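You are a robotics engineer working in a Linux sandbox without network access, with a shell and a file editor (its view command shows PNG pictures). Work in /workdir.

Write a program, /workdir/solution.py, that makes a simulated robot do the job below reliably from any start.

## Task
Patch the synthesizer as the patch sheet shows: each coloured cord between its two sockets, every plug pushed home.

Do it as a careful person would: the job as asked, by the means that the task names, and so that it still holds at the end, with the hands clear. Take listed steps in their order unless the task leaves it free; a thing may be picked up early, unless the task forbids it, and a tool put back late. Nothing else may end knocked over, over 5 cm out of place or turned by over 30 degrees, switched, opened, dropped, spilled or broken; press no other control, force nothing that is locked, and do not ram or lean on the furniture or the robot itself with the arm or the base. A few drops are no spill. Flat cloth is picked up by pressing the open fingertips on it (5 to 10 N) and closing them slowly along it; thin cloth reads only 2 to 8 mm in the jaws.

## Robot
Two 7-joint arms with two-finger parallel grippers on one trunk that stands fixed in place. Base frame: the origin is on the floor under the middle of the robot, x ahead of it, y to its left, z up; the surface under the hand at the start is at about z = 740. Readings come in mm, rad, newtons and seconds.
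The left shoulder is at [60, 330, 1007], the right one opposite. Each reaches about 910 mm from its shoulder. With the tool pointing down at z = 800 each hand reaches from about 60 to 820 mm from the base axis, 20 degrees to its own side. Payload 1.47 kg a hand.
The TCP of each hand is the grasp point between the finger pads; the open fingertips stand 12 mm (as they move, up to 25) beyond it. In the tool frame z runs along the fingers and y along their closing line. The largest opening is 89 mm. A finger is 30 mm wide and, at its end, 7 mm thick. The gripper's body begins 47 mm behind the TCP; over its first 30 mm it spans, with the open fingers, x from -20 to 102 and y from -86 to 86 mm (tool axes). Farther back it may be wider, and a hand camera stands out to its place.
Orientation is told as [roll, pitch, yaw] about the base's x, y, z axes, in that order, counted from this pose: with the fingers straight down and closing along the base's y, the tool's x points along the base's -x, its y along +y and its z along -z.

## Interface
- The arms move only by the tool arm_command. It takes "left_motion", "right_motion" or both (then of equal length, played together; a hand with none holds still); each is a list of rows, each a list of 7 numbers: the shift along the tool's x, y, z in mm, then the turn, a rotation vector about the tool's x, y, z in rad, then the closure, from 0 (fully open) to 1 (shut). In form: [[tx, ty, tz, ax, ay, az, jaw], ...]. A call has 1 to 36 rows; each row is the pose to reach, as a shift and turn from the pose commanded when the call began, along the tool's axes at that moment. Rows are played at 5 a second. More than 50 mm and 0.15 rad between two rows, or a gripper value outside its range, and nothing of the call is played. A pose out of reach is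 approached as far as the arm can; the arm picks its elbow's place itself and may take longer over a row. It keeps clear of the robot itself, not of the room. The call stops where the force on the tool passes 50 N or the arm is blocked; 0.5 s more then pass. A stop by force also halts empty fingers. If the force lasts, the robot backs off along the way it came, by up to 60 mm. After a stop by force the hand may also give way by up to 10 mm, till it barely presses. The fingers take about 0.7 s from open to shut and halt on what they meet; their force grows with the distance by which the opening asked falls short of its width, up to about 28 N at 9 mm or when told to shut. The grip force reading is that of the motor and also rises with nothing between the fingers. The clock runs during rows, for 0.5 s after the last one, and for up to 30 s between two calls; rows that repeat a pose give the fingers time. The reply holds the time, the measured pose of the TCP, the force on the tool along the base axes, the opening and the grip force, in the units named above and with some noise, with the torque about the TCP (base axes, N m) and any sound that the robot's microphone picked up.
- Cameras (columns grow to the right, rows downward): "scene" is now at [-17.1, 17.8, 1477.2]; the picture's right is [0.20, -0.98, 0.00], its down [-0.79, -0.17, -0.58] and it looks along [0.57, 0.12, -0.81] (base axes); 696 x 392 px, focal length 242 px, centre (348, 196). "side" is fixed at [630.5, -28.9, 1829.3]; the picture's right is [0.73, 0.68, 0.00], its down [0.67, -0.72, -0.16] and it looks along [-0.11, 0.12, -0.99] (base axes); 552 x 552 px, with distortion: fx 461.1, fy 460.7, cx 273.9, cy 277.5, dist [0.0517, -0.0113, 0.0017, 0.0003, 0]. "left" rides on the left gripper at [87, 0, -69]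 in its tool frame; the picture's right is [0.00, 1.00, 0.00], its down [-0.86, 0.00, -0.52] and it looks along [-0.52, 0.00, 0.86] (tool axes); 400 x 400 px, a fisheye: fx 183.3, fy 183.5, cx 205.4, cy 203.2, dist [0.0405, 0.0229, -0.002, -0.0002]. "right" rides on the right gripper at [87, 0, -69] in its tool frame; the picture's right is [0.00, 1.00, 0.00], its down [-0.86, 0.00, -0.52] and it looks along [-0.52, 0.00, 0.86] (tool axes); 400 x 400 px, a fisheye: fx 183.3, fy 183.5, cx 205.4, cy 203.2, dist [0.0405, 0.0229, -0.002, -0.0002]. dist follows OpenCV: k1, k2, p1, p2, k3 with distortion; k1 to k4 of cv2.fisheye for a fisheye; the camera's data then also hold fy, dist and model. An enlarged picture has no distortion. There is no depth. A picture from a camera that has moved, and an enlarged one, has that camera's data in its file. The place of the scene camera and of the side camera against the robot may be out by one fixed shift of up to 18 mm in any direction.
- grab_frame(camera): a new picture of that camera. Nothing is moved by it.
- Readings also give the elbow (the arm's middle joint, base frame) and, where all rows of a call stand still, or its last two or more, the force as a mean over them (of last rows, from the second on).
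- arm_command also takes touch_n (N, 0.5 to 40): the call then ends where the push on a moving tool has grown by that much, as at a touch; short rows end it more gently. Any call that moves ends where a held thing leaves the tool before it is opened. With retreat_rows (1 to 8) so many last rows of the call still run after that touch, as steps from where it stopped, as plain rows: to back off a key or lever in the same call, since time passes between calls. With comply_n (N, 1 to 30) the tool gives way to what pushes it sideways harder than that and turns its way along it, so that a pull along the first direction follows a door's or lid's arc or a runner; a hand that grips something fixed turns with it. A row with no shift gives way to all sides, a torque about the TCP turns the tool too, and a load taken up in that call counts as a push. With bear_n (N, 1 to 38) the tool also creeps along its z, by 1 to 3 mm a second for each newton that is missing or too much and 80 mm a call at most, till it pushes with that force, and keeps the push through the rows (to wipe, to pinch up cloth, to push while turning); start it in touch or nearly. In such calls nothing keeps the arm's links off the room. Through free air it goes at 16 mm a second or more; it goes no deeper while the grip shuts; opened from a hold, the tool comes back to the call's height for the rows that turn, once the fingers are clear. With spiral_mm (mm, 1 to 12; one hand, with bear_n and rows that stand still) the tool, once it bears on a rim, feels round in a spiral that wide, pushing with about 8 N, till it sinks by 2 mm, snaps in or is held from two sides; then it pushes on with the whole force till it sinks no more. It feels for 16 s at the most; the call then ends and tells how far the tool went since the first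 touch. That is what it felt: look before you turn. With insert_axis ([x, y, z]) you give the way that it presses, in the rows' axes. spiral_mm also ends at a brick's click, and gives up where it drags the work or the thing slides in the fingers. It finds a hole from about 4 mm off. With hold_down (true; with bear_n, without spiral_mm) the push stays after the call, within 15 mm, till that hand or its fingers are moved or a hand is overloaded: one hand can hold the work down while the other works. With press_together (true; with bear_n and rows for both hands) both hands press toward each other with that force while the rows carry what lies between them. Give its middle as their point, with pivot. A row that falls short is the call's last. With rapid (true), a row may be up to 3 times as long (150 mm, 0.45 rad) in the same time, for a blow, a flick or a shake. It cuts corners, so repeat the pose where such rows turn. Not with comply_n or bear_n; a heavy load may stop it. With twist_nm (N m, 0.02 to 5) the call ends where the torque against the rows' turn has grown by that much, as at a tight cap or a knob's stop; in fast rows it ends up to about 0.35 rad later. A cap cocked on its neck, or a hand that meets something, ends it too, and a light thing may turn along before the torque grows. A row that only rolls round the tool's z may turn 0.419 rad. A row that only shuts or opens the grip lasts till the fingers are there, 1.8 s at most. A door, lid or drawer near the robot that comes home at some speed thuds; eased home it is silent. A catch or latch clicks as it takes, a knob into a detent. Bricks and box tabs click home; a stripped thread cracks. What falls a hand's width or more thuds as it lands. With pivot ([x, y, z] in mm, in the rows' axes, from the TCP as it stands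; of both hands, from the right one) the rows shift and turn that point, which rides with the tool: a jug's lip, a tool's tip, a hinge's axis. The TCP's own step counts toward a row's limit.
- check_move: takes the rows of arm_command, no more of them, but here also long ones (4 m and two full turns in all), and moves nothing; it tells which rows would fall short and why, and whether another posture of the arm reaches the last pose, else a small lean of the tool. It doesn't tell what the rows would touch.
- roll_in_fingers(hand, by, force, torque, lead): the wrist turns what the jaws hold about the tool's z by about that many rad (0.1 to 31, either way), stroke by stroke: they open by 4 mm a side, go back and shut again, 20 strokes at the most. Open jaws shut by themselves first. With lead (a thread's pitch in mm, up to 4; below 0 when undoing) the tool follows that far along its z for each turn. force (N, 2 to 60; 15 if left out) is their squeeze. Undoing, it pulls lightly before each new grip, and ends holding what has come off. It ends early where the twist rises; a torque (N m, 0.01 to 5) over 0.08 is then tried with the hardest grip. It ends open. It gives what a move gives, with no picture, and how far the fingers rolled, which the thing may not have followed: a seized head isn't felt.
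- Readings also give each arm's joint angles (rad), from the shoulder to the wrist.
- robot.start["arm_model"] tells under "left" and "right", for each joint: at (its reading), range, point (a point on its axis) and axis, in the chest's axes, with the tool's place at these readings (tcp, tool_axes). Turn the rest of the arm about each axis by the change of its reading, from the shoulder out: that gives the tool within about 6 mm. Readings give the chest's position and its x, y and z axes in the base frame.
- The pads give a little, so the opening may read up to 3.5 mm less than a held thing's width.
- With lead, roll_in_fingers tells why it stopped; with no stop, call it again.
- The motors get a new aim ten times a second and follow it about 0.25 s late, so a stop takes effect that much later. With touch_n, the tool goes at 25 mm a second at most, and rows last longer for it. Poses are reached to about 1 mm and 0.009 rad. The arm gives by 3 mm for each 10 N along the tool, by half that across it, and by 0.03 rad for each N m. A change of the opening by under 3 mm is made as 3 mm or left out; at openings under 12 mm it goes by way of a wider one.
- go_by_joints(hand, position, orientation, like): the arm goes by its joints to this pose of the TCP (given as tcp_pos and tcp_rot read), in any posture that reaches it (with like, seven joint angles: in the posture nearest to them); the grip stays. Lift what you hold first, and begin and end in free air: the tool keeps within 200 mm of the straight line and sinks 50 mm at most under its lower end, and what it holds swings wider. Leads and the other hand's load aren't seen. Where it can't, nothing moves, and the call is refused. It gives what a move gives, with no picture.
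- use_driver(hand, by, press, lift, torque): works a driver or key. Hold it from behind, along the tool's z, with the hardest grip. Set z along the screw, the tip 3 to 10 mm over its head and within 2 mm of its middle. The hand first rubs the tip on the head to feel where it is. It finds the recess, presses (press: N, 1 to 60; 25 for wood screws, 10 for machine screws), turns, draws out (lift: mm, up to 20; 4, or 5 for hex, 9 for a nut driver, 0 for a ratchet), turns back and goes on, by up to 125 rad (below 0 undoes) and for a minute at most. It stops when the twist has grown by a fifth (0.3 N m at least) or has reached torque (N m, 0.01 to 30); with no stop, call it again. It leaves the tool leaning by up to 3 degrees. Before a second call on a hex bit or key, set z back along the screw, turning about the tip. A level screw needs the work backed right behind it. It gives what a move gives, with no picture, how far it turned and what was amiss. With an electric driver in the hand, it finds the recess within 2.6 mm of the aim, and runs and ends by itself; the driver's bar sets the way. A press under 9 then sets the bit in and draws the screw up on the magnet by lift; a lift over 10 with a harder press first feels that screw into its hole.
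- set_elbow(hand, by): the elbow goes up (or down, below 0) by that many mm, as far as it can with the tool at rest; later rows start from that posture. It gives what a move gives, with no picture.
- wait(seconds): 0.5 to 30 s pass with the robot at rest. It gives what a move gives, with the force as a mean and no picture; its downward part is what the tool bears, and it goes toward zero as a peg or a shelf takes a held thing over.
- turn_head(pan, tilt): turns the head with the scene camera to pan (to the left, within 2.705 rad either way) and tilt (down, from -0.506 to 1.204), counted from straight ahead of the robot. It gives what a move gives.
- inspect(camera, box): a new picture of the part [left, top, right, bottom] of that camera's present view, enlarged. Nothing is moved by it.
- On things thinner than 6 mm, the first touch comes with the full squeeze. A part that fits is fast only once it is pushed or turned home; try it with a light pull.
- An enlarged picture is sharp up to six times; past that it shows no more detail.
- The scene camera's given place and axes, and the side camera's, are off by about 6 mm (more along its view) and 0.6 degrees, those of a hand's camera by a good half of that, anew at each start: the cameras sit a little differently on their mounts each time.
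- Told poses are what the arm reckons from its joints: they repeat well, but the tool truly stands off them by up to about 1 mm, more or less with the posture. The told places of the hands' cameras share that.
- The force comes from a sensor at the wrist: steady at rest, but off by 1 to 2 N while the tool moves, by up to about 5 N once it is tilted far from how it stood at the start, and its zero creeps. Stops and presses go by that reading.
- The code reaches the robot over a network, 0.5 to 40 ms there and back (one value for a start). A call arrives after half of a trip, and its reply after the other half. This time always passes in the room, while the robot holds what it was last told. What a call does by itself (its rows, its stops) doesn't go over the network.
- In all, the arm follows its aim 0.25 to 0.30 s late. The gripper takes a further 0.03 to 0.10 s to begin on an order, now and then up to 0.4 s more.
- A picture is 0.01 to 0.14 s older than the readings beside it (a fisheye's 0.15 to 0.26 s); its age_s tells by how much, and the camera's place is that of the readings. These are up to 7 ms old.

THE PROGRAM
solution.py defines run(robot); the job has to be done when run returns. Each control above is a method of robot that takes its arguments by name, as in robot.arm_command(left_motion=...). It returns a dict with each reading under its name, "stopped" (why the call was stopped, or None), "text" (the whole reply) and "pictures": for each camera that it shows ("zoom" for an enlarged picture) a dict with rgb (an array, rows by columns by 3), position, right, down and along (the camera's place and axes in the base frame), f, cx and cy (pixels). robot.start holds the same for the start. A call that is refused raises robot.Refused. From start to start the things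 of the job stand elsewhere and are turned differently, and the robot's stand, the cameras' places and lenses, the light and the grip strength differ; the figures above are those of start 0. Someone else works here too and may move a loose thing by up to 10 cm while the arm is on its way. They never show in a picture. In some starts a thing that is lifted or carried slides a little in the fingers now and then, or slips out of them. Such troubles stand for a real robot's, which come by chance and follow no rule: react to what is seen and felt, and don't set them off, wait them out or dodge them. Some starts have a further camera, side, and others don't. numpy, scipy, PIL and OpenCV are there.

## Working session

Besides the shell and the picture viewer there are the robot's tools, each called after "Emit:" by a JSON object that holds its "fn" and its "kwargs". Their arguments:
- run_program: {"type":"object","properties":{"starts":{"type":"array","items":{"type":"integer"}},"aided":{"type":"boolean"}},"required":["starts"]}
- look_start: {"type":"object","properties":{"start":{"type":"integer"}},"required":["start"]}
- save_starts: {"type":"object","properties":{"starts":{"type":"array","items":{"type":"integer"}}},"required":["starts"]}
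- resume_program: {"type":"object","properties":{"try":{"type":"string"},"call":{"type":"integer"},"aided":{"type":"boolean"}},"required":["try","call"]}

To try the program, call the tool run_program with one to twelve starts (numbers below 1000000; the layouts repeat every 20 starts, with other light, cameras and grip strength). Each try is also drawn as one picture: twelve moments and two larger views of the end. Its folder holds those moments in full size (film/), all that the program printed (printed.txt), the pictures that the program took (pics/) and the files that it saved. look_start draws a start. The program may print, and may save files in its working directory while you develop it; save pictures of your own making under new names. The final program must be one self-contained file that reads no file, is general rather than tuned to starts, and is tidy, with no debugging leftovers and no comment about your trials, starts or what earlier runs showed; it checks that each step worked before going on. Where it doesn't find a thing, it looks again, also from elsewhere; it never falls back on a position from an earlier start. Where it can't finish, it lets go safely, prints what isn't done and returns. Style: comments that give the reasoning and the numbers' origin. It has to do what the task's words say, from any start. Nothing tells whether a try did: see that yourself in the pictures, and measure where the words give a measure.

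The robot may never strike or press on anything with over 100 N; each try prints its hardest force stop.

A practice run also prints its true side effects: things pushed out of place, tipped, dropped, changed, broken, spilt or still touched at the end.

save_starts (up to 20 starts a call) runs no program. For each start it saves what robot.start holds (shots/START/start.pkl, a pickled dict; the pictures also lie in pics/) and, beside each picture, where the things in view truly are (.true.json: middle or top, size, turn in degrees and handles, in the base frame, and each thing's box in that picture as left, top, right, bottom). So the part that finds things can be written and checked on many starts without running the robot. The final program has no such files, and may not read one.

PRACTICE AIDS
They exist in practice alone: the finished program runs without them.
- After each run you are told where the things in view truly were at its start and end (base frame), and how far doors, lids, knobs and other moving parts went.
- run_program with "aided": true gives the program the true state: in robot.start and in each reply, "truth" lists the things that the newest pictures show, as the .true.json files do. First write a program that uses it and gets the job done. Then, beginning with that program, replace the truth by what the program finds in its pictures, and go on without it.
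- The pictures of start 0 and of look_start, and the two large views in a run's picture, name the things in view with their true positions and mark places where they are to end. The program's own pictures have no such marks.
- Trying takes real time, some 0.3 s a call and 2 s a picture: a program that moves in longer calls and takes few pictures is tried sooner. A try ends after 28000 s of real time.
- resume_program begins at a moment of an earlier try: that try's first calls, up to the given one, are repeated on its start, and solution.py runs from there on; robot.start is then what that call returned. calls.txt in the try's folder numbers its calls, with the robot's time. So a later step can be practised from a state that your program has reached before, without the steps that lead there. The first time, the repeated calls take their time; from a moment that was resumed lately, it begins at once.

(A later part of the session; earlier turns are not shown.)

View /workdir/dev/sc2.png

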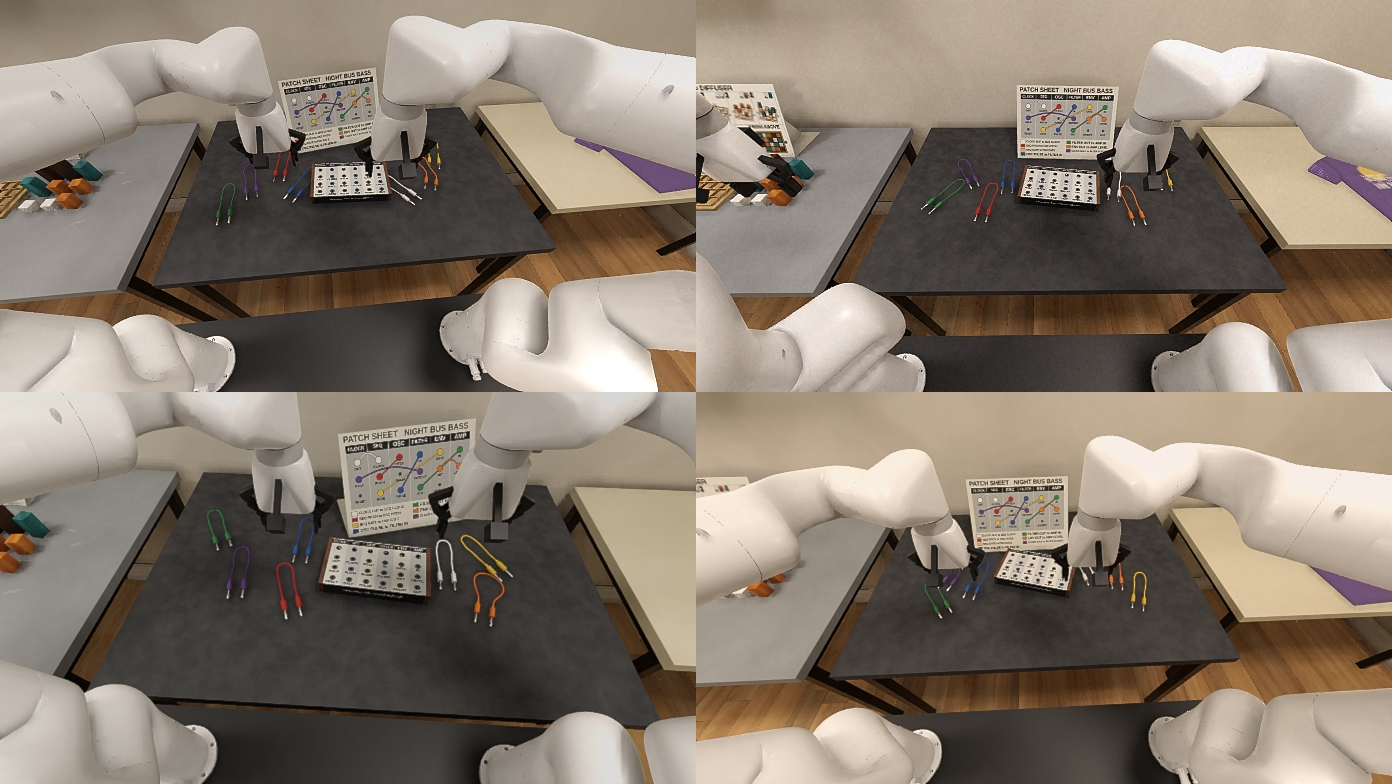

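View /workdir/dev/sc3.png

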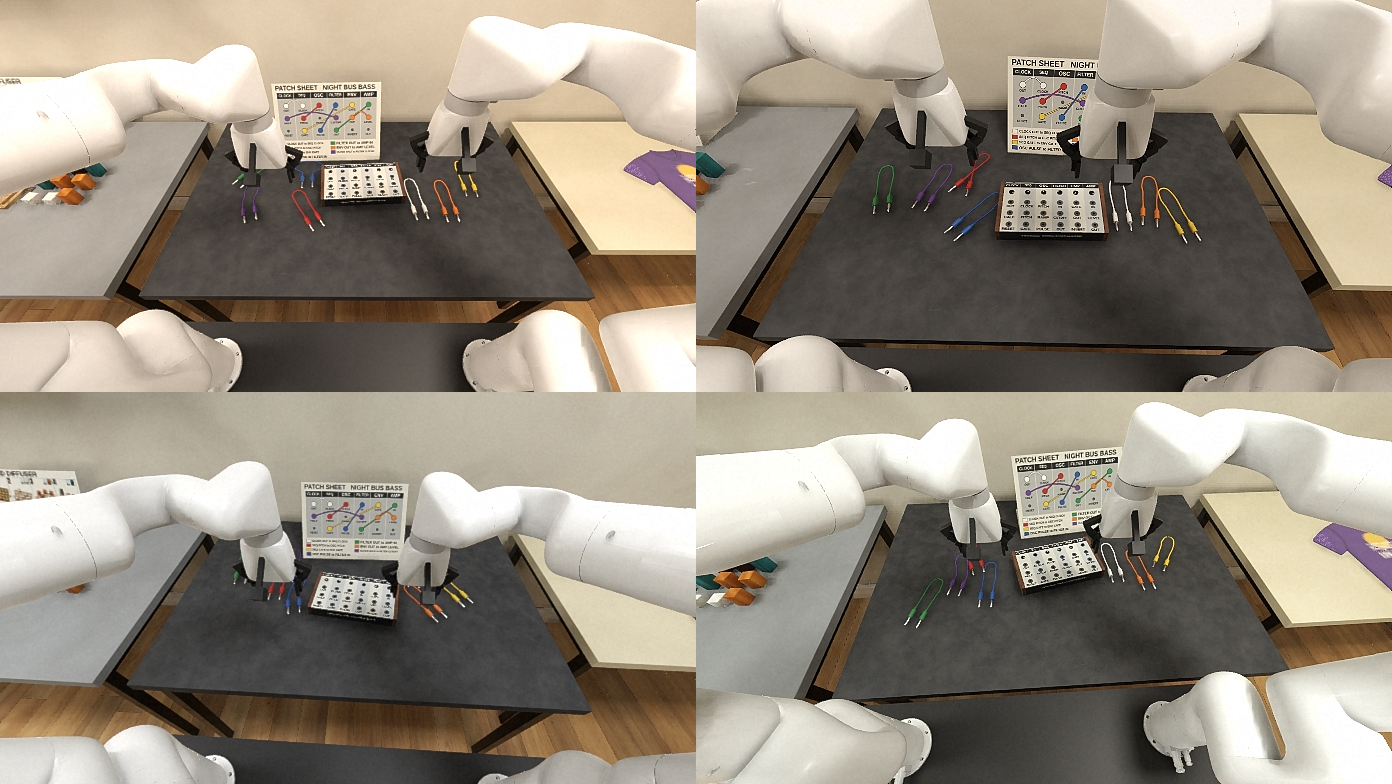

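View /workdir/dev/sc4.png

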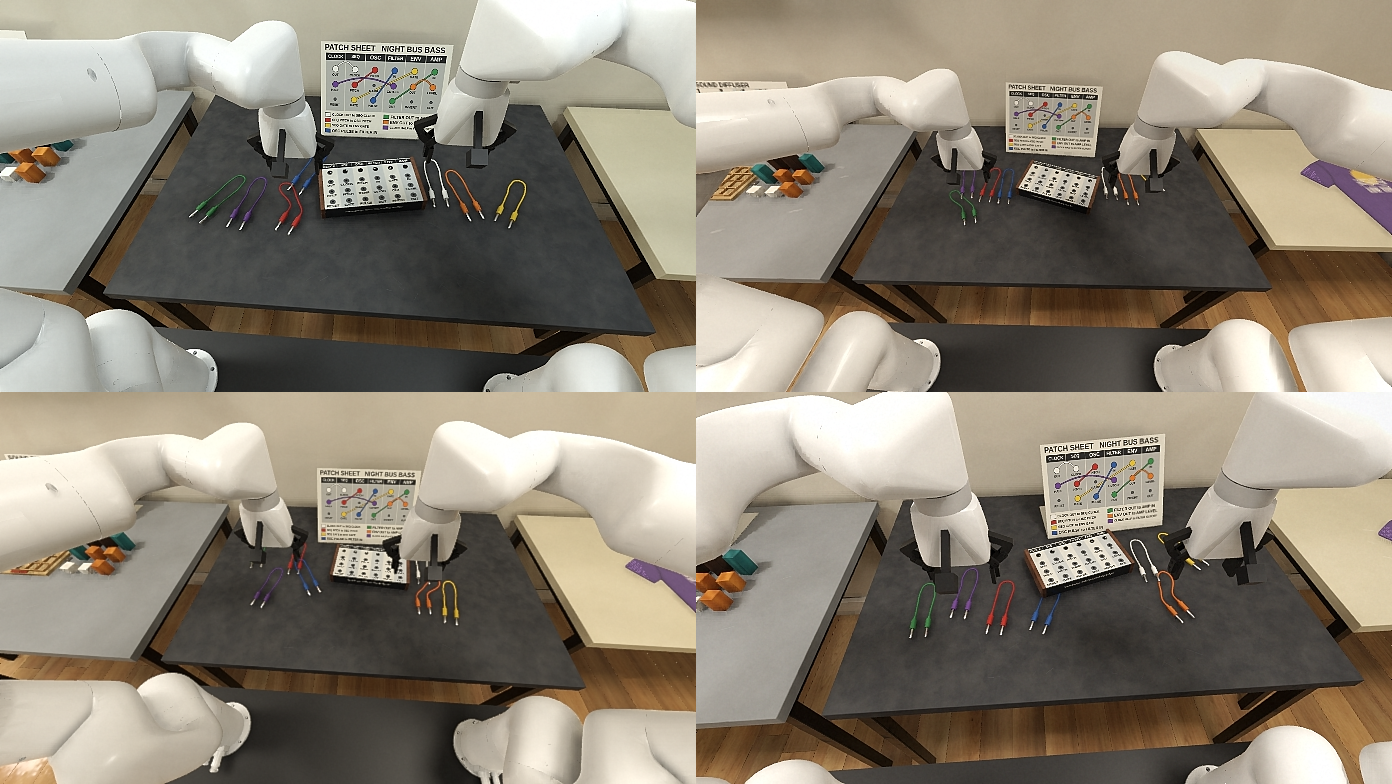

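```bash
cd /workdir; cat > solution.py <<'E'
import numpy as np, time
def run(robot):
    r=robot.go_by_joints(hand='left',position=[420,400,1050],orientation=[0,0,0]); print(r['text'])
    r=robot.go_by_joints(hand='right',position=[420,-400,1050],orientation=[0,0,0]); print(r['text'])
    r=robot.grab_frame(camera='scene'); print(r['text']); print(r.keys())
    r=robot.inspect(camera='scene',box=[290,40,440,160]); print(r['text']); print({k:(v if k!='rgb' else v.shape) for k,v in r['pictures']['zoom'].items()})
    r=robot.inspect(camera='scene',box=[300,135,430,215]);  print({k:(v if k!='rgb' else v.shape) for k,v in r['pictures']['zoom'].items()})
    r=robot.inspect(camera='scene',box=[280,170,330,245]);  print({k:(v if k!='rgb' else v.shape) for k,v in r['pictures']['zoom'].items()})
    r=robot.go_by_joints(hand='left',position=[560,0,950],orientation=[0,0,0]); print(r['text'])
    r=robot.grab_frame(camera='left'); print(r['text'])
    r=robot.inspect(camera='left',box=[100,100,300,300]);  print({k:(v if k!='rgb' else v.shape) for k,v in r['pictures']['zoom'].items()})
    r=robot.go_by_joints(hand='left',position=[409,140,850],orientation=[0,0,0]); print(r['text'])
    r=robot.grab_frame(camera='left'); print(r['text'])
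    r=robot.inspect(camera='left',box=[130,120,280,270]);  print({k:(v if k!='rgb' else v.shape) for k,v in r['pictures']['zoom'].items()})
    r=robot.arm_command(left_motion=[[0,0,0,0,0,0,1]]); print(r['text']); print(r['pictures'].keys())
    r=robot.grab_frame(camera='left')
    r=robot.inspect(camera='left',box=[130,200,280,350]);
    r=robot.inspect(camera='scene',box=[240,120,360,240]);
E
```

```text
(no output)
```

Emit:
{"fn": "run_program", "kwargs": {"starts": [1], "aided": true}}

```text
start 1: the program ran to its end; ended at 9 s after 16 calls; force stops 0; side effects: none; picture: runs/002_start1/film.png
truly, at the start (base frame, mm): white patch cord middle [508.0, -161.0, 743.0]; white patch plug middle [424.0, -96.0, 747.0], turned -101.0 degrees; white patch plug middle [417.0, -135.0, 747.0], turned -101.0 degrees; red patch cord middle [533.0, 329.0, 743.0]; red patch plug middle [432.0, 301.0, 747.0], turned -63.0 degrees; red patch plug middle [450.0, 265.0, 747.0], turned -63.0 degrees; yellow patch cord middle [684.0, -439.0, 743.0]; yellow patch plug middle [581.0, -424.0, 747.0], turned -87.0 degrees; yellow patch plug middle [582.0, -464.0, 747.0], turned -88.0 degrees; blue patch cord middle [512.0, 139.0, 743.0]; blue patch plug middle [409.0, 159.0, 747.0], turned -90.0 degrees; blue patch plug middle [409.0, 119.0, 747.0], turned -90.0 degrees; green patch cord middle [697.0, 505.0, 743.0]; green patch plug middle [598.0, 470.0, 747.0], turned -59.0 degrees; green patch plug middle [619.0, 436.0, 747.0], turned -59.0 degrees; orange patch cord middle [530.0, -364.0, 743.0]
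truly, at the end (base frame, mm): white patch cord middle [508.0, -161.0, 743.0]; white patch plug middle [424.0, -96.0, 747.0], turned -101.0 degrees; white patch plug middle [417.0, -135.0, 747.0], turned -101.0 degrees; red patch cord middle [533.0, 329.0, 743.0]; red patch plug middle [432.0, 301.0, 747.0], turned -63.0 degrees; red patch plug middle [450.0, 265.0, 747.0], turned -63.0 degrees; yellow patch cord middle [684.0, -439.0, 743.0]; yellow patch plug middle [581.0, -424.0, 747.0], turned -87.0 degrees; yellow patch plug middle [582.0, -464.0, 747.0], turned -88.0 degrees; blue patch cord middle [512.0, 139.0, 743.0]; blue patch plug middle [409.0, 159.0, 747.0], turned -90.0 degrees; blue patch plug middle [409.0, 119.0, 747.0], turned -90.0 degrees; green patch cord middle [697.0, 505.0, 743.0]; green patch plug middle [598.0, 470.0, 747.0], turned -59.0 degrees; green patch plug middle [619.0, 436.0, 747.0], turned -59.0 degrees; orange patch cord middle [530.0, -364.0, 743.0]
[0.03, -0.03, 0.0]
right_gripper_width: 88.8
right_finger_force: 0.0
right_joint angles: [1.178, -0.853, -0.929, 2.129, -0.651, 1.606, -2.712]
right_elbow: [22.0, -531.0, 1222.9]
chest position: [-0.0, -0.1, 1007.0]
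chest axes: [[1.0, -0.0001, 0.0], [0.0001, 1.0, 0.0], [0.0, 0.0, 1.0]]
head pan, tilt: [-0.002, 0.941]
taken
{'position': array([4.7440e+02, 1.0000e-01, 1.0201e+03]), 'right': array([0.0028, 1.    , 0.0015]), 'down': array([ 0.8564, -0.0032,  0.5163]), 'along': array([ 5.163e-01, -1.000e-04, -8.564e-01]), 'f': 300.8, 'cx': 212.8, 'cy': 207.5, 'age_s': 0.222, 'rgb': (400, 400, 3)}
t: 7.2
left_tcp_pos: [408.9, 140.5, 850.1]
left_tcp_rot: [0.0, -0.002, -0.004]
left_contact_force: [0.1, 0.0, 0.1]
left_moment: [0.01, 0.01, 0.0]
left_gripper_width: 88.8
left_finger_force: 0.1
left_joint angles: [0.754, -0.058, -0.258, 2.475, -0.023, 0.721, -2.632]
left_elbow: [94.1, 317.0, 1301.9]
right_tcp_pos: [420.0, -400.2, 1049.7]
right_tcp_rot: [-0.004, 0.0, 0.002]
right_contact_force: [-0.3, 0.0, 0.0]
right_moment: [0.01, -0.05, -0.01]
right_gripper_width: 88.8
right_finger_force: 0.1
right_joint angles: [1.18, -0.853, -0.929, 2.129, -0.651, 1.606, -2.712]
right_elbow: [22.9, -530.8, 1223.1]
chest position: [-0.0, -0.1, 1007.0]
chest axes: [[1.0, 0.0001, 0.0], [-0.0001, 1.0, 0.0], [0.0, 0.0, 1.0]]
head pan, tilt: [-0.002, 0.941]
taken
{'position': array([323.2, 141.2, 920. ]), 'right': array([5.6e-03, 1.0e+00, 8.0e-04]), 'down': array([ 0.8551, -0.0052,  0.5184]), 'along': array([ 0.5184, -0.0022, -0.8552]), 'f': 436.0, 'cx': 201.0, 'cy': 223.6, 'age_s': 0.219, 'rgb': (400, 400, 3)}
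t: 8.6
left_tcp_pos: [409.1, 140.3, 850.0]
left_tcp_rot: [0.0, 0.0, -0.004]
left_contact_force: [-0.2, 0.0, 0.3]
left_mean force: [-0.16, 0.04, 0.37]
left_moment: [0.0, -0.03, 0.0]
left_gripper_width: 0.0
left_finger_force: 22.4
left_joint angles: [0.754, -0.056, -0.257, 2.473, -0.023, 0.723, -2.632]
left_elbow: [94.1, 316.1, 1302.0]
right_tcp_pos: [420.0, -400.4, 1049.7]
right_tcp_rot: [-0.004, 0.0, 0.002]
right_contact_force: [-0.3, -0.1, 0.0]
right_mean force: [-0.29, -0.05, -0.03]
right_moment: [0.02, -0.04, 0.0]
right_gripper_width: 88.8
right_finger_force: 0.0
right_joint angles: [1.178, -0.853, -0.929, 2.129, -0.651, 1.606, -2.712]
right_elbow: [22.0, -531.1, 1223.0]
left joints allow a turn about the tool's z of: [0.349, -5.585]
chest position: [-0.0, -0.1, 1007.0]
chest axes: [[1.0, 0.0, 0.0], [0.0, 1.0, 0.0], [0.0, 0.0, 1.0]]
head pan, tilt: [-0.002, 0.941]
dict_keys([])
```

```bash
cd /workdir; ls -R runs/002_start1; cat runs/002_start1/calls.txt; head -60 runs/002_start1/printed.txt; grep -n "^{" runs/002_start1/printed.txt
```

```text
runs/002_start1:
calls.txt
film
film.png
pics
printed.txt
solution.py

runs/002_start1/film:
00_0s.png
01_0s.png
02_3s.png
03_3s.png
04_3s.png
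05_3s.png
06_9s.png
07_9s.png
08_9s.png
09_9s.png
10_9s.png
11_9s.png

runs/002_start1/pics:
000_left.json
000_left.png
000_right.json
000_right.png
000_scene.json
000_scene.png
000_side.json
000_side.png
003_scene.json
003_scene.png
004_zoom.json
004_zoom.png
005_zoom.json
005_zoom.png
006_zoom.json
006_zoom.png
008_left.json
008_left.png
009_zoom.json
009_zoom.png
011_left.json
011_left.png
012_zoom.json
012_zoom.png
015_left.json
015_left.png
016_zoom.json
016_zoom.png
017_zoom.json
017_zoom.png
1 1.4 s go_by_joints
2 2.8 s go_by_joints
3 2.8 s grab_frame
4 2.9 s inspect
5 2.9 s inspect
6 2.9 s inspect
7 5.2 s go_by_joints
8 5.2 s grab_frame
9 5.3 s inspect
10 7.2 s go_by_joints
11 7.2 s grab_frame
12 7.2 s inspect
13 8.6 s arm_command
14 8.6 s grab_frame
15 8.7 s inspect
16 8.7 s inspect
t: 1.4
left_tcp_pos: [419.8, 401.0, 1050.2]
left_tcp_rot: [0.002, -0.001, -0.002]
left_contact_force: [-0.5, 0.0, 0.1]
left_moment: [0.0, -0.07, 0.01]
left_gripper_width: 88.8
left_finger_force: 0.0
left_joint angles: [0.798, -0.579, -0.763, 2.162, -0.394, 1.431, -2.962]
left_elbow: [-4.1, 448.1, 1273.1]
right_tcp_pos: [483.2, -227.6, 1008.8]
right_tcp_rot: [0.002, 0.0, 0.001]
right_contact_force: [-0.1, -0.2, -0.2]
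right_moment: [0.03, -0.02, 0.0]
right_gripper_width: 88.8
right_finger_force: 0.0
right_joint angles: [1.738, -0.616, -1.218, 2.037, -0.585, 1.381, -2.426]
right_elbow: [134.0, -474.1, 1257.1]
chest position: [-0.0, 0.0, 1007.0]
chest axes: [[1.0, 0.0002, 0.0], [-0.0002, 1.0, 0.0], [0.0, 0.0, 1.0]]
head pan, tilt: [-0.002, 0.941]
t: 2.8
left_tcp_pos: [420.1, 399.5, 1050.0]
left_tcp_rot: [0.0, -0.001, -0.004]
left_contact_force: [-0.3, -0.2, 0.3]
left_moment: [0.03, -0.04, 0.0]
left_gripper_width: 88.8
left_finger_force: 0.1
left_joint angles: [0.798, -0.579, -0.761, 2.162, -0.391, 1.431, -2.962]
left_elbow: [-3.7, 446.9, 1273.1]
right_tcp_pos: [420.0, -400.4, 1050.0]
right_tcp_rot: [-0.002, -0.002, 0.001]
right_contact_force: [-0.4, 0.1, 0.0]
right_moment: [0.0, -0.06, 0.0]
right_gripper_width: 88.8
right_finger_force: 0.1
right_joint angles: [1.178, -0.855, -0.929, 2.129, -0.651, 1.606, -2.712]
right_elbow: [22.0, -531.0, 1222.9]
chest position: [-0.1, -0.1, 1007.0]
chest axes: [[1.0, -0.0002, 0.0], [0.0002, 1.0, 0.0], [0.0, 0.0, 1.0]]
head pan, tilt: [-0.002, 0.941]
taken
dict_keys(['stopped', 'text', 'taken', 'truth', 'pictures'])
3.27 times; it has an f, cx and cy of its own
{'position': array([-1.4800e+01, -2.0000e-01,  1.4778e+03]), 'right': array([-0.0023, -1.    ,  0.    ]), 'down': array([-0.8077,  0.0018, -0.5895]), 'along': array([ 0.5895, -0.0013, -0.8077]), 'f': 935.7, 'cx': 292.5, 'cy': 509.6, 'age_s': 0.025, 'rgb': (392, 696, 3)}
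{'position': array([-1.4800e+01, -2.0000e-01,  1.4778e+03]), 'right': array([-0.0022, -1.    ,  0.    ]), 'down': array([-0.8077,  0.0018, -0.5895]), 'along': array([ 0.5895, -0.0013, -0.8077]), 'f': 1403.6, 'cx': 264.7, 'cy': 298.9, 'age_s': 0.042, 'rgb': (392, 696, 3)}
{'position': array([-1.4700e+01, -2.0000e-01,  1.4778e+03]), 'right': array([-0.0022, -1.    ,  0.    ]), 'down': array([-0.8077,  0.0018, -0.5895]), 'along': array([ 0.5895, -0.0013, -0.8077]), 'f': 1497.1, 'cx': 572.7, 'cy': 135.9, 'age_s': 0.039, 'rgb': (392, 696, 3)}
t: 5.2
left_tcp_pos: [560.2, -0.3, 949.7]
left_tcp_rot: [0.0, 0.002, 0.0]
left_contact_force: [-0.4, 0.3, 0.2]
left_moment: [-0.04, -0.06, 0.0]
left_gripper_width: 88.8
left_finger_force: 0.0
left_joint angles: [0.271, 0.487, 0.407, 1.477, -0.197, 1.222, -2.44]
left_elbow: [228.0, 262.0, 1244.0]
right_tcp_pos: [419.9, -400.5, 1049.6]
right_tcp_rot: [-0.004, 0.0, 0.002]
right_contact_force: [-0.2, -0.2, -0.2]
right_moment: [0.03, -0.03, 0.0]
right_gripper_width: 88.8
44:{'position': array([-1.4800e+01, -2.0000e-01,  1.4778e+03]), 'right': array([-0.0023, -1.    ,  0.    ]), 'down': array([-0.8077,  0.0018, -0.5895]), 'along': array([ 0.5895, -0.0013, -0.8077]), 'f': 935.7, 'cx': 292.5, 'cy': 509.6, 'age_s': 0.025, 'rgb': (392, 696, 3)}
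45:{'position': array([-1.4800e+01, -2.0000e-01,  1.4778e+03]), 'right': array([-0.0022, -1.    ,  0.    ]), 'down': array([-0.8077,  0.0018, -0.5895]), 'along': array([ 0.5895, -0.0013, -0.8077]), 'f': 1403.6, 'cx': 264.7, 'cy': 298.9, 'age_s': 0.042, 'rgb': (392, 696, 3)}
46:{'position': array([-1.4700e+01, -2.0000e-01,  1.4778e+03]), 'right': array([-0.0022, -1.    ,  0.    ]), 'down': array([-0.8077,  0.0018, -0.5895]), 'along': array([ 0.5895, -0.0013, -0.8077]), 'f': 1497.1, 'cx': 572.7, 'cy': 135.9, 'age_s': 0.039, 'rgb': (392, 696, 3)}
68:{'position': array([4.7440e+02, 1.0000e-01, 1.0201e+03]), 'right': array([0.0028, 1.    , 0.0015]), 'down': array([ 0.8564, -0.0032,  0.5163]), 'along': array([ 5.163e-01, -1.000e-04, -8.564e-01]), 'f': 300.8, 'cx': 212.8, 'cy': 207.5, 'age_s': 0.222, 'rgb': (400, 400, 3)}
90:{'position': array([323.2, 141.2, 920. ]), 'right': array([5.6e-03, 1.0e+00, 8.0e-04]), 'down': array([ 0.8551, -0.0052,  0.5184]), 'along': array([ 0.5184, -0.0022, -0.8552]), 'f': 436.0, 'cx': 201.0, 'cy': 223.6, 'age_s': 0.219, 'rgb': (400, 400, 3)}
```

View /workdir/runs/002_start1/film.png

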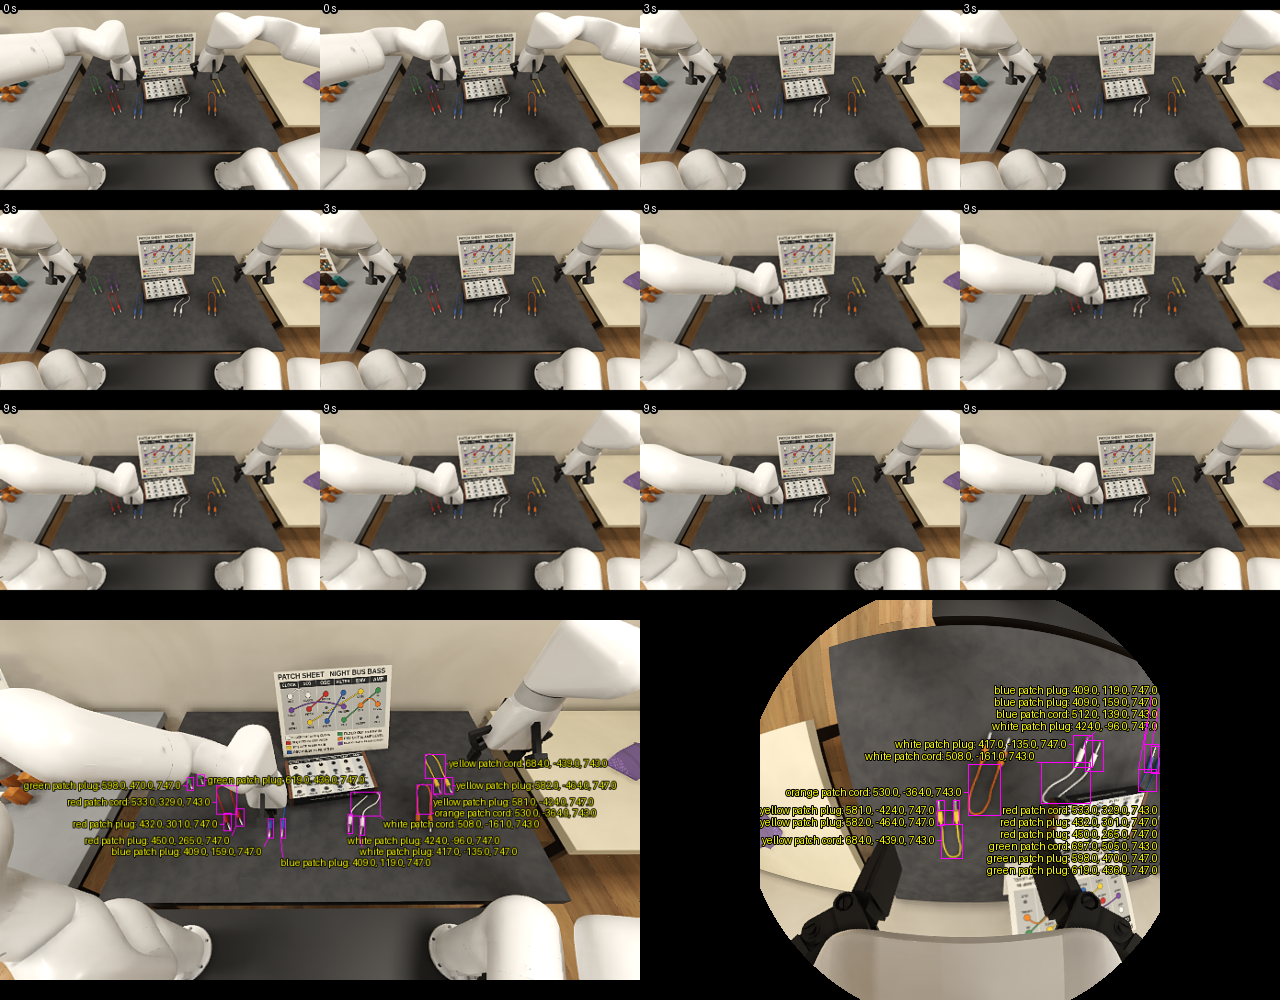

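```bash
cd /workdir; cat > dev/m.py <<'E'
#!/usr/bin/env python3
"""montage: m.py out cols scale files..."""
import sys, cv2, numpy as np, os
out,cols,sc=sys.argv[1],int(sys.argv[2]),float(sys.argv[3])
ims=[]
for f in sys.argv[4:]:
    im=cv2.imread(f); im=cv2.resize(im,None,fx=sc,fy=sc,interpolation=cv2.INTER_AREA if sc<1 else cv2.INTER_CUBIC)
    cv2.putText(im,os.path.basename(f)[:-4],(3,13),0,0.45,(0,255,255),1); ims.append(im)
H=max(i.shape[0] for i in ims);W=max(i.shape[1] for i in ims)
rows=(len(ims)+cols-1)//cols
o=np.zeros((rows*H,cols*W,3),np.uint8)
for k,i in enumerate(ims): o[k//cols*H:k//cols*H+i.shape[0],k%cols*W:k%cols*W+i.shape[1]]=i
cv2.imwrite(out,o)
E
chmod +x dev/m.py; P=runs/002_start1/pics; dev/m.py dev/a.png 2 1 $P/00{4,5,6}_zoom.png $P/017_zoom.png; dev/m.py dev/b.png 3 1.2 $P/008_left.png $P/009_zoom.png $P/011_left.png $P/012_zoom.png $P/015_left.png $P/016_zoom.png
```

```text
(no output)
```

View /workdir/dev/a.png

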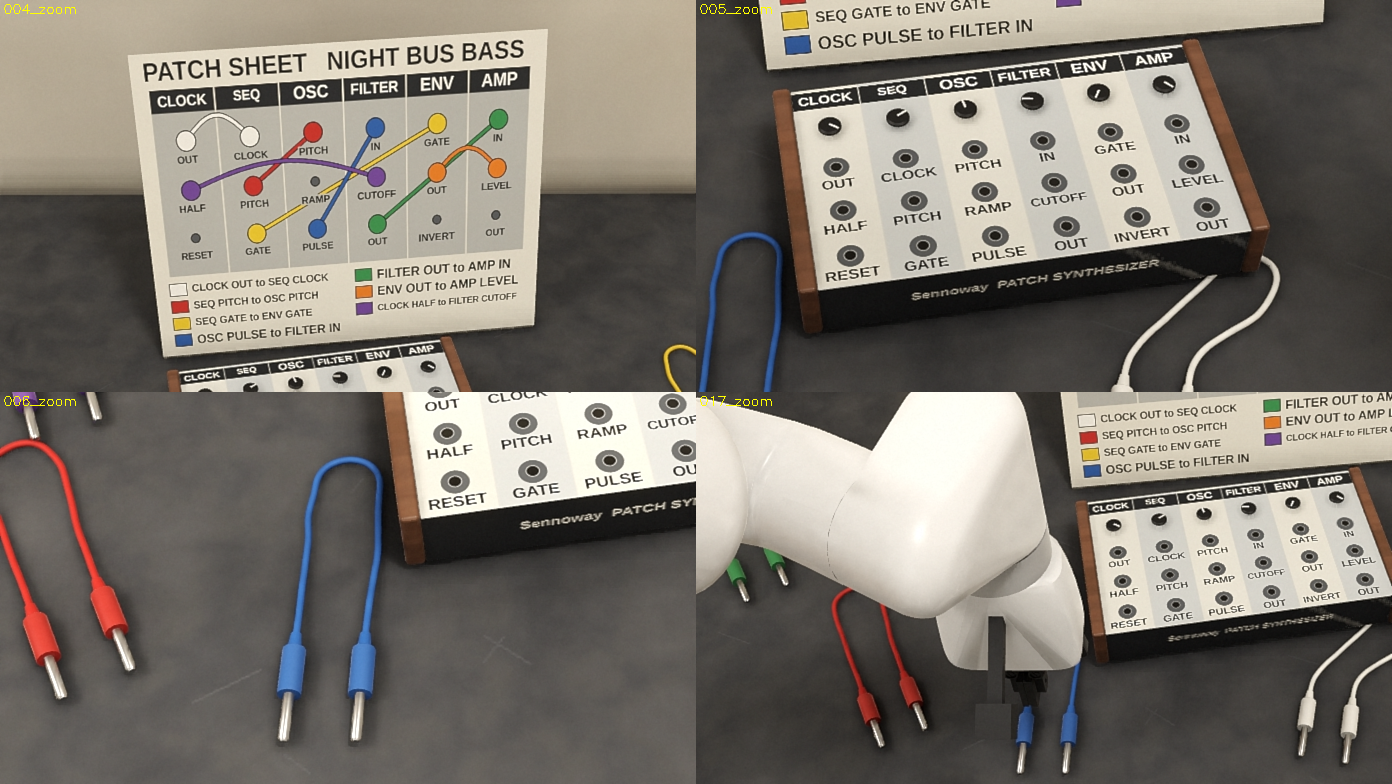

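View /workdir/dev/b.png

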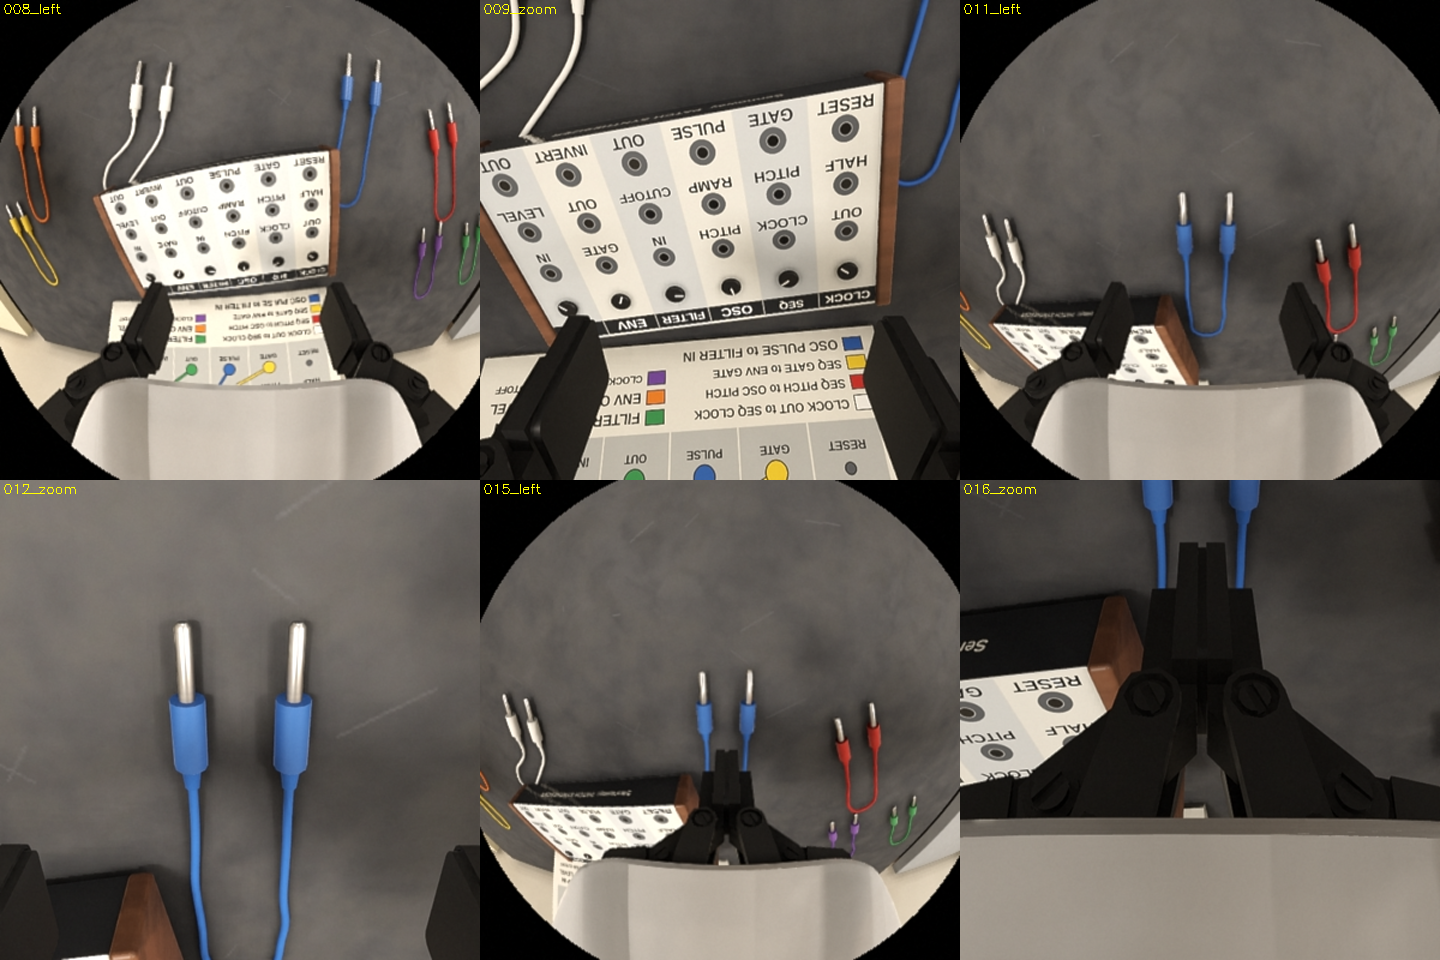

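```bash
cd /workdir; cat > dev/u.py <<'E'
import json, cv2, numpy as np
def load(path):
    p=json.load(open(path[:-4]+'.json'))
    for k in ('position','right','down','along','dist'):
        if k in p: p[k]=np.array(p[k],float)
    p['rgb']=cv2.imread(path)[:,:,::-1].copy()
    return p
def ray(p,uv):
    uv=np.atleast_2d(np.array(uv,float))
    x=(uv[:,0]-p['cx'])/p['f']; y=(uv[:,1]-p['cy'])/p.get('fy',p['f'])
    if p.get('model')=='fisheye':
        td=np.hypot(x,y); t=td.copy(); k=p['dist']
        for _ in range(10): t=td/(1+k[0]*t**2+k[1]*t**4+k[2]*t**6+k[3]*t**8)
        s=np.sin(t)/np.maximum(td,1e-9); d=np.c_[x*s,y*s,np.cos(t)]
    else: d=np.c_[x,y,np.ones(len(x))]
    d=d@np.array([p['right'],p['down'],p['along']]); return d/np.linalg.norm(d,axis=1)[:,None]
def onz(p,uv,z):
    d=ray(p,uv); return p['position']+d*((z-p['position'][2])/d[:,2])[:,None]
def tri(obs):
    A=np.zeros((3,3));b=np.zeros(3)
    for p,uv in obs:
        d=ray(p,uv)[0];M=np.eye(3)-np.outer(d,d);A+=M;b+=M@p['position']
    return np.linalg.solve(A,b)
E
cat > dev/t1.py <<'E'
from u import *
np.set_printoptions(precision=1,suppress=True)
P='../runs/002_start1/pics/'
a=load(P+'005_zoom.png'); b=load(P+'009_zoom.png'); c=load(P+'012_zoom.png'); s=load(P+'004_zoom.png')
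A={(0,0):(836,167),(1,0):(843,210),(2,0):(850,255),(0,5):(1176,123),(1,5):(1191,164),(2,5):(1206,207),(2,2):(995,236),'k0':(829,126)}
B={(0,0):(846,231),(1,0):(846,183),(2,0):(845,128),(0,5):(550,273),(1,5):(528,232),(2,5):(504,185),(2,2):(702,152),'k0':(847,270)}
for k in A: print(k,tri([(a,(A[k][0]-696,A[k][1])),(b,((B[k][0]-480)/1.2,B[k][1]/1.2))]))
for n,uv in dict(tip=(183,622),sh=(187,697),end=(191,768),rel=(193,790),tip2=(298,621),sh2=(294,696),end2=(291,768),l=(170,735),r=(208,735)).items():
    print(n,onz(c,(uv[0]/1.2,(uv[1]-480)/1.2),747))
for n,uv in dict(bl=(163,356),br=(535,325)).items(): print(n,onz(s,uv,742))
print(onz(a,[(805-696,334),(1262-696,268)],740))
E
cd dev; python3 t1.py
```

```text
(0, 0) [601.1  81.4 783. ]
(1, 0) [563.3  75.1 784. ]
(2, 0) [526.9  69.1 783.4]
(0, 5) [ 637.7 -146.7  784.7]
(1, 5) [ 600.9 -153.2  784.6]
(2, 5) [ 564.6 -159.3  783.8]
(2, 2) [543.3 -22.6 780.7]
k0 [634.3  87.1 786.3]
tip [[378.1 121.4 747. ]]
sh [[406.  121.1 747. ]]
end [[437.1 120.8 747. ]]
rel [[447.7 121.1 747. ]]
tip2 [[378.  160.2 747. ]]
sh2 [[405.9 160.1 747. ]]
end2 [[437.3 160.4 747. ]]
l [[422.  113.7 747. ]]
r [[422.1 128.1 747. ]]
bl [[732.9 141.4 742. ]]
br [[ 781.5 -277.8  742. ]]
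[[ 496.1   98.2  740. ]
 [ 548.5 -200.7  740. ]]
```

```bash
cd /workdir; cat > dev/base.py <<'E'
import numpy as np, cv2, time
from scipy.spatial.transform import Rotation as Rot
np.set_printoptions(precision=2,suppress=True,linewidth=150)
R0=np.diag([-1.,1.,-1.])
def rpy2R(rpy): return Rot.from_euler('xyz',rpy).as_matrix()@R0
def R2rpy(R): return Rot.from_matrix(R@R0).as_euler('xyz')
def unit(v): v=np.asarray(v,float); return v/np.linalg.norm(v)
def frame(z,x):
    z=unit(z); x=unit(np.asarray(x,float)-z*np.dot(x,z)); return np.c_[x,np.cross(z,x),z]
def rot(ax,a): return Rot.from_rotvec(unit(ax)*a).as_matrix()
class B:
    def __init__(s,robot):
        s.robot=robot; s.r=robot.start; s.jaw={h:0.0 for h in('left','right')}
        if 'left_tcp_pos' not in s.r: s.r=robot.wait(seconds=0.5)
        for h in s.jaw:
            s.jaw[h]=1.0 if s.r[h+'_finger_force']>10 else float(np.clip(1-s.r[h+'_gripper_width']/89,0,1))
    def pose(s,h): return np.array(s.r[h+'_tcp_pos']),rpy2R(s.r[h+'_tcp_rot'])
    def show(s,h,tag=''):
        r=s.r; print(tag,h,r['t'],r[h+'_tcp_pos'],r[h+'_tcp_rot'],'F',r[h+'_contact_force'],'M',r[h+'_moment'],'w',r[h+'_gripper_width'],r[h+'_finger_force'],'q',r[h+'_joint angles'],r['stopped'],{k:v for k,v in r.items() if not k.startswith(('left_','right_','chest','head','left j','right j')) and k not in('t','text','stopped','truth','pictures','arm_model')})
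    def rows(s,h,p,R,jaw,step,n=None):
        p0,Rc=s.pose(h)
        d=Rc.T@(np.asarray(p,float)-p0) if p is not None else np.zeros(3)
        w=Rot.from_matrix(Rc.T@R).as_rotvec() if R is not None else np.zeros(3)
        if n is None: n=int(max(1,np.ceil(np.linalg.norm(d)/step),np.ceil(np.linalg.norm(w)/0.13)))
        if jaw is not None: s.jaw[h]=jaw
        return [[*map(float,d*k/n),*map(float,w*k/n),s.jaw[h]] for k in range(1,n+1)]
    def move(s,h,p=None,R=None,jaw=None,step=35,hold=0,**kw):
        rows=s.rows(h,p,R,jaw,step); rows+=[rows[-1]]*hold
        s.r=s.robot.arm_command(**{h+'_motion':rows},**kw); s.show(h,'move'); return s.r
    def rel(s,h,d,**kw): return s.move(h,s.pose(h)[0]+np.array(d),**kw)
    def go(s,h,p,R,like=None):
        kw={} if like is None else dict(like=list(map(float,like)))
        s.r=s.robot.go_by_joints(hand=h,position=list(map(float,p)),orientation=list(map(float,R2rpy(R))),**kw); s.show(h,'go'); return s.r
    def look(s,cam,P,half):
        """zoom on the world point P, half = half size in mm"""
        if cam=='scene':
            pic=s.scene if hasattr(s,'scene') else None
            if pic is None: pic=s.scene=s.robot.grab_frame(camera='scene')['pictures']['scene']
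            d=np.asarray(P)-pic['position']; c=np.array([pic['right']@d,pic['down']@d,pic['along']@d])
            u,v=pic['cx']+pic['f']*c[0]/c[2],pic['cy']+pic['f']*c[1]/c[2]; h=pic['f']*half/c[2]; W,H=696,392
        else:
            p,R=s.pose(cam); d=R.T@(np.asarray(P)-p)-np.array([87,0,-69.])
            c=np.array([d[1],d@[-.857,0,-.516],d@[-.516,0,.857]]); t=np.arctan2(np.hypot(c[0],c[1]),c[2]); td=t*(1+.0405*t*t+.0229*t**4)
            u,v=np.array([205.4,203.2])+183.3*td*c[:2]/max(1e-6,np.hypot(c[0],c[1])); h=183.3*half/np.linalg.norm(d); W,H=400,400
        box=[float(max(0,u-h)),float(max(0,v-h)),float(min(W,u+h)),float(min(H,v+h))]
        return s.robot.inspect(camera=cam,box=box)['pictures']['zoom']
E
cat > dev/mk.sh <<'E'
#!/bin/bash
cat /workdir/dev/base.py - > /workdir/solution.py
E
chmod +x dev/mk.sh; dev/mk.sh <<'E'
def run(robot):
    b=B(robot)
    b.move('left',[385,159,800],R0,jaw=0.7)
    b.move('left',[385,159,775],R0)
    b.move('left',[385,159,755],R0,step=3,touch_n=3)
    print(b.r['text'])
    b.rel('left',[0,0,2])
    # right hand looks from the side
    b.go('right',[400,-60,850],frame([0,.8,-.6],[0,0,1]))
    b.look('right',[385,159,800],150)
    b.move('left',jaw=1)
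    b.look('right',[385,159,760],50)
    b.look('left',[385,159,760],50)
    b.rel('left',[0,0,60])
    b.look('right',[430,159,800],150)
    b.rel('left',[0,0,100])
    b.look('right',[430,159,850],180)
    b.look('scene',[430,159,850],180)
    b.rel('left',[0,0,150])
    b.look('right',[430,159,950],200)
    b.look('scene',[430,159,950],200)
    b.move('left',R=rot([0,1,0],-0.8)@R0)
    b.look('right',[430,159,950],200)
    b.look('scene',[430,159,950],200)
    robot.grab_frame(camera='side')
E
```

```text
(no output)
```

Emit:
{"fn": "run_program", "kwargs": {"starts": [1], "aided": true}}

```text
start 1: the program ran to its end; ended at 15 s after 22 calls; force stops 0; side effects: pat blue lead a is still touched; picture: runs/003_start1/film.png
truly, at the start (base frame, mm): white patch cord middle [508.0, -161.0, 743.0]; white patch plug middle [424.0, -96.0, 747.0], turned -101.0 degrees; white patch plug middle [417.0, -135.0, 747.0], turned -101.0 degrees; red patch cord middle [533.0, 329.0, 743.0]; red patch plug middle [432.0, 301.0, 747.0], turned -63.0 degrees; red patch plug middle [450.0, 265.0, 747.0], turned -63.0 degrees; yellow patch cord middle [684.0, -439.0, 743.0]; yellow patch plug middle [581.0, -424.0, 747.0], turned -87.0 degrees; yellow patch plug middle [582.0, -464.0, 747.0], turned -88.0 degrees; blue patch cord middle [512.0, 139.0, 743.0]; blue patch plug middle [409.0, 159.0, 747.0], turned -90.0 degrees; blue patch plug middle [409.0, 119.0, 747.0], turned -90.0 degrees; green patch cord middle [697.0, 505.0, 743.0]; green patch plug middle [598.0, 470.0, 747.0], turned -59.0 degrees; green patch plug middle [619.0, 436.0, 747.0], turned -59.0 degrees; orange patch cord middle [530.0, -364.0, 743.0]
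truly, at the end (base frame, mm): white patch cord middle [508.0, -161.0, 743.0]; white patch plug middle [424.0, -96.0, 747.0], turned -101.0 degrees; white patch plug middle [417.0, -135.0, 747.0], turned -101.0 degrees; red patch cord middle [533.0, 329.0, 743.0]; red patch plug middle [432.0, 301.0, 747.0], turned -63.0 degrees; red patch plug middle [450.0, 265.0, 747.0], turned -63.0 degrees; yellow patch cord middle [684.0, -439.0, 743.0]; yellow patch plug middle [581.0, -424.0, 747.0], turned -87.0 degrees; yellow patch plug middle [582.0, -464.0, 747.0], turned -88.0 degrees; blue patch cord middle [490.0, 165.0, 1002.0]; blue patch plug middle [417.0, 158.0, 1081.0], turned -88.0 degrees; blue patch plug middle [492.0, 153.0, 831.0], turned 68.0 degrees; green patch cord middle [697.0, 505.0, 743.0]; green patch plug middle [598.0, 470.0, 747.0], turned -59.0 degrees; green patch plug middle [619.0, 436.0, 747.0], turned -59.0 degrees; orange patch cord middle [530.0, -364.0, 743.0]
 5 (left hand): the force on the tool changed by as much as was asked; the commanded pose now lies on the row's line, as far along as the tool got {'stopped in row 5 (left hand)': "the force on the tool changed by as much as was asked; the commanded pose now lies on the row's line, as far along as the tool got"}
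t: 4.2
left_tcp_pos: [384.1, 158.8, 765.3]
left_tcp_rot: [-0.002, -0.002, 0.003]
left_contact_force: [-0.7, 0.0, 0.9]
left_moment: [0.06, -0.04, 0.0]
left_gripper_width: 26.8
left_finger_force: 0.0
left_joint angles: [0.695, 0.098, -0.201, 2.628, 0.047, 0.415, -2.688]
left_elbow: [127.9, 287.0, 1294.0]
right_tcp_pos: [482.8, -228.1, 1009.1]
right_tcp_rot: [0.0, 0.0, 0.0]
right_contact_force: [-0.2, 0.0, -0.1]
right_moment: [0.01, -0.03, 0.0]
right_gripper_width: 88.8
right_finger_force: 0.0
right_joint angles: [1.737, -0.616, -1.216, 2.037, -0.585, 1.381, -2.428]
right_elbow: [134.0, -474.1, 1257.1]
left joints allow a turn about the tool's z of: [0.349, -6.283]
chest position: [-0.0, -0.1, 1007.0]
chest axes: [[1.0, 0.0, 0.0], [0.0, 1.0, 0.0], [0.0, 0.0, 1.0]]
head pan, tilt: [-0.002, 0.941]
stopped in row 5 (left hand): the force on the tool changed by as much as was asked; the commanded pose now lies on the row's line, as far along as the tool got
move left 5.0 [384.0, 158.8, 767.3] [-0.002, -0.004, 0.003] F [-0.5, -0.2, -0.1] M [0.02, -0.08, 0.01] w 26.8 0.1 q [0.695, 0.091, -0.201, 2.63, 0.045, 0.421, -2.686] None {}
go right 7.2 [399.6, -59.6, 849.5] [0.002, 0.929, -1.572] F [0.7, -0.3, -1.3] M [0.2, 0.03, 0.1] w 88.8 0.1 q [1.958, -0.904, -1.674, 2.688, 0.131, 0.145, -1.562] None {}
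move left 8.4 [384.1, 158.7, 767.2] [-0.002, -0.004, 0.003] F [-0.3, 0.0, -0.1] M [0.0, -0.04, 0.01] w 6.4 27.1 q [0.695, 0.091, -0.201, 2.628, 0.045, 0.421, -2.686] None {}
move left 9.4 [385.0, 158.7, 828.0] [-0.002, -0.004, 0.003] F [-0.4, 0.0, 0.0] M [0.0, -0.05, 0.0] w 6.4 26.9 q [0.684, -0.098, -0.202, 2.601, -0.031, 0.634, -2.63] None {}
move left 10.7 [384.8, 158.4, 927.6] [-0.002, -0.002, 0.003] F [0.2, 0.1, 0.1] M [-0.03, 0.02, 0.01] w 6.4 27.2 q [0.674, -0.305, -0.178, 2.466, -0.065, 0.972, -2.601] None {}
move left 12.4 [384.6, 157.9, 1077.4] [-0.002, 0.0, 0.002] F [-0.3, 0.1, -0.4] M [-0.03, -0.03, 0.01] w 6.4 27.0 q [0.677, -0.382, -0.154, 2.098, -0.058, 1.422, -2.597] None {}
move left 14.4 [385.0, 158.3, 1076.6] [0.002, -0.803, 0.0] F [-0.9, -0.1, -0.9] M [0.02, -0.1, 0.01] w 6.4 27.2 q [0.517, -0.883, 0.143, 2.717, -0.543, 0.702, -2.183] None {}
```

```bash
cd /workdir; P=runs/003_start1/pics; ls $P/*.png; dev/m.py dev/a.png 4 1 $(for f in $P/*zoom.png; do python3 -c "
import cv2,sys
if cv2.imread('$f').shape[1]==400: print('$f')"; done);  dev/m.py dev/b.png 2 1 $(for f in $P/*zoom.png; do python3 -c "
import cv2,sys
if cv2.imread('$f').shape[1]!=400: print('$f')"; done) $P/02*side.png
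```

```text
runs/003_start1/pics/000_left.png
runs/003_start1/pics/000_right.png
runs/003_start1/pics/000_scene.png
runs/003_start1/pics/000_side.png
runs/003_start1/pics/007_zoom.png
runs/003_start1/pics/009_zoom.png
runs/003_start1/pics/010_zoom.png
runs/003_start1/pics/012_zoom.png
runs/003_start1/pics/015_zoom.png
runs/003_start1/pics/016_scene.png
runs/003_start1/pics/017_zoom.png
runs/003_start1/pics/019_zoom.png
runs/003_start1/pics/020_zoom.png
runs/003_start1/pics/022_zoom.png
runs/003_start1/pics/023_zoom.png
runs/003_start1/pics/024_side.png
```

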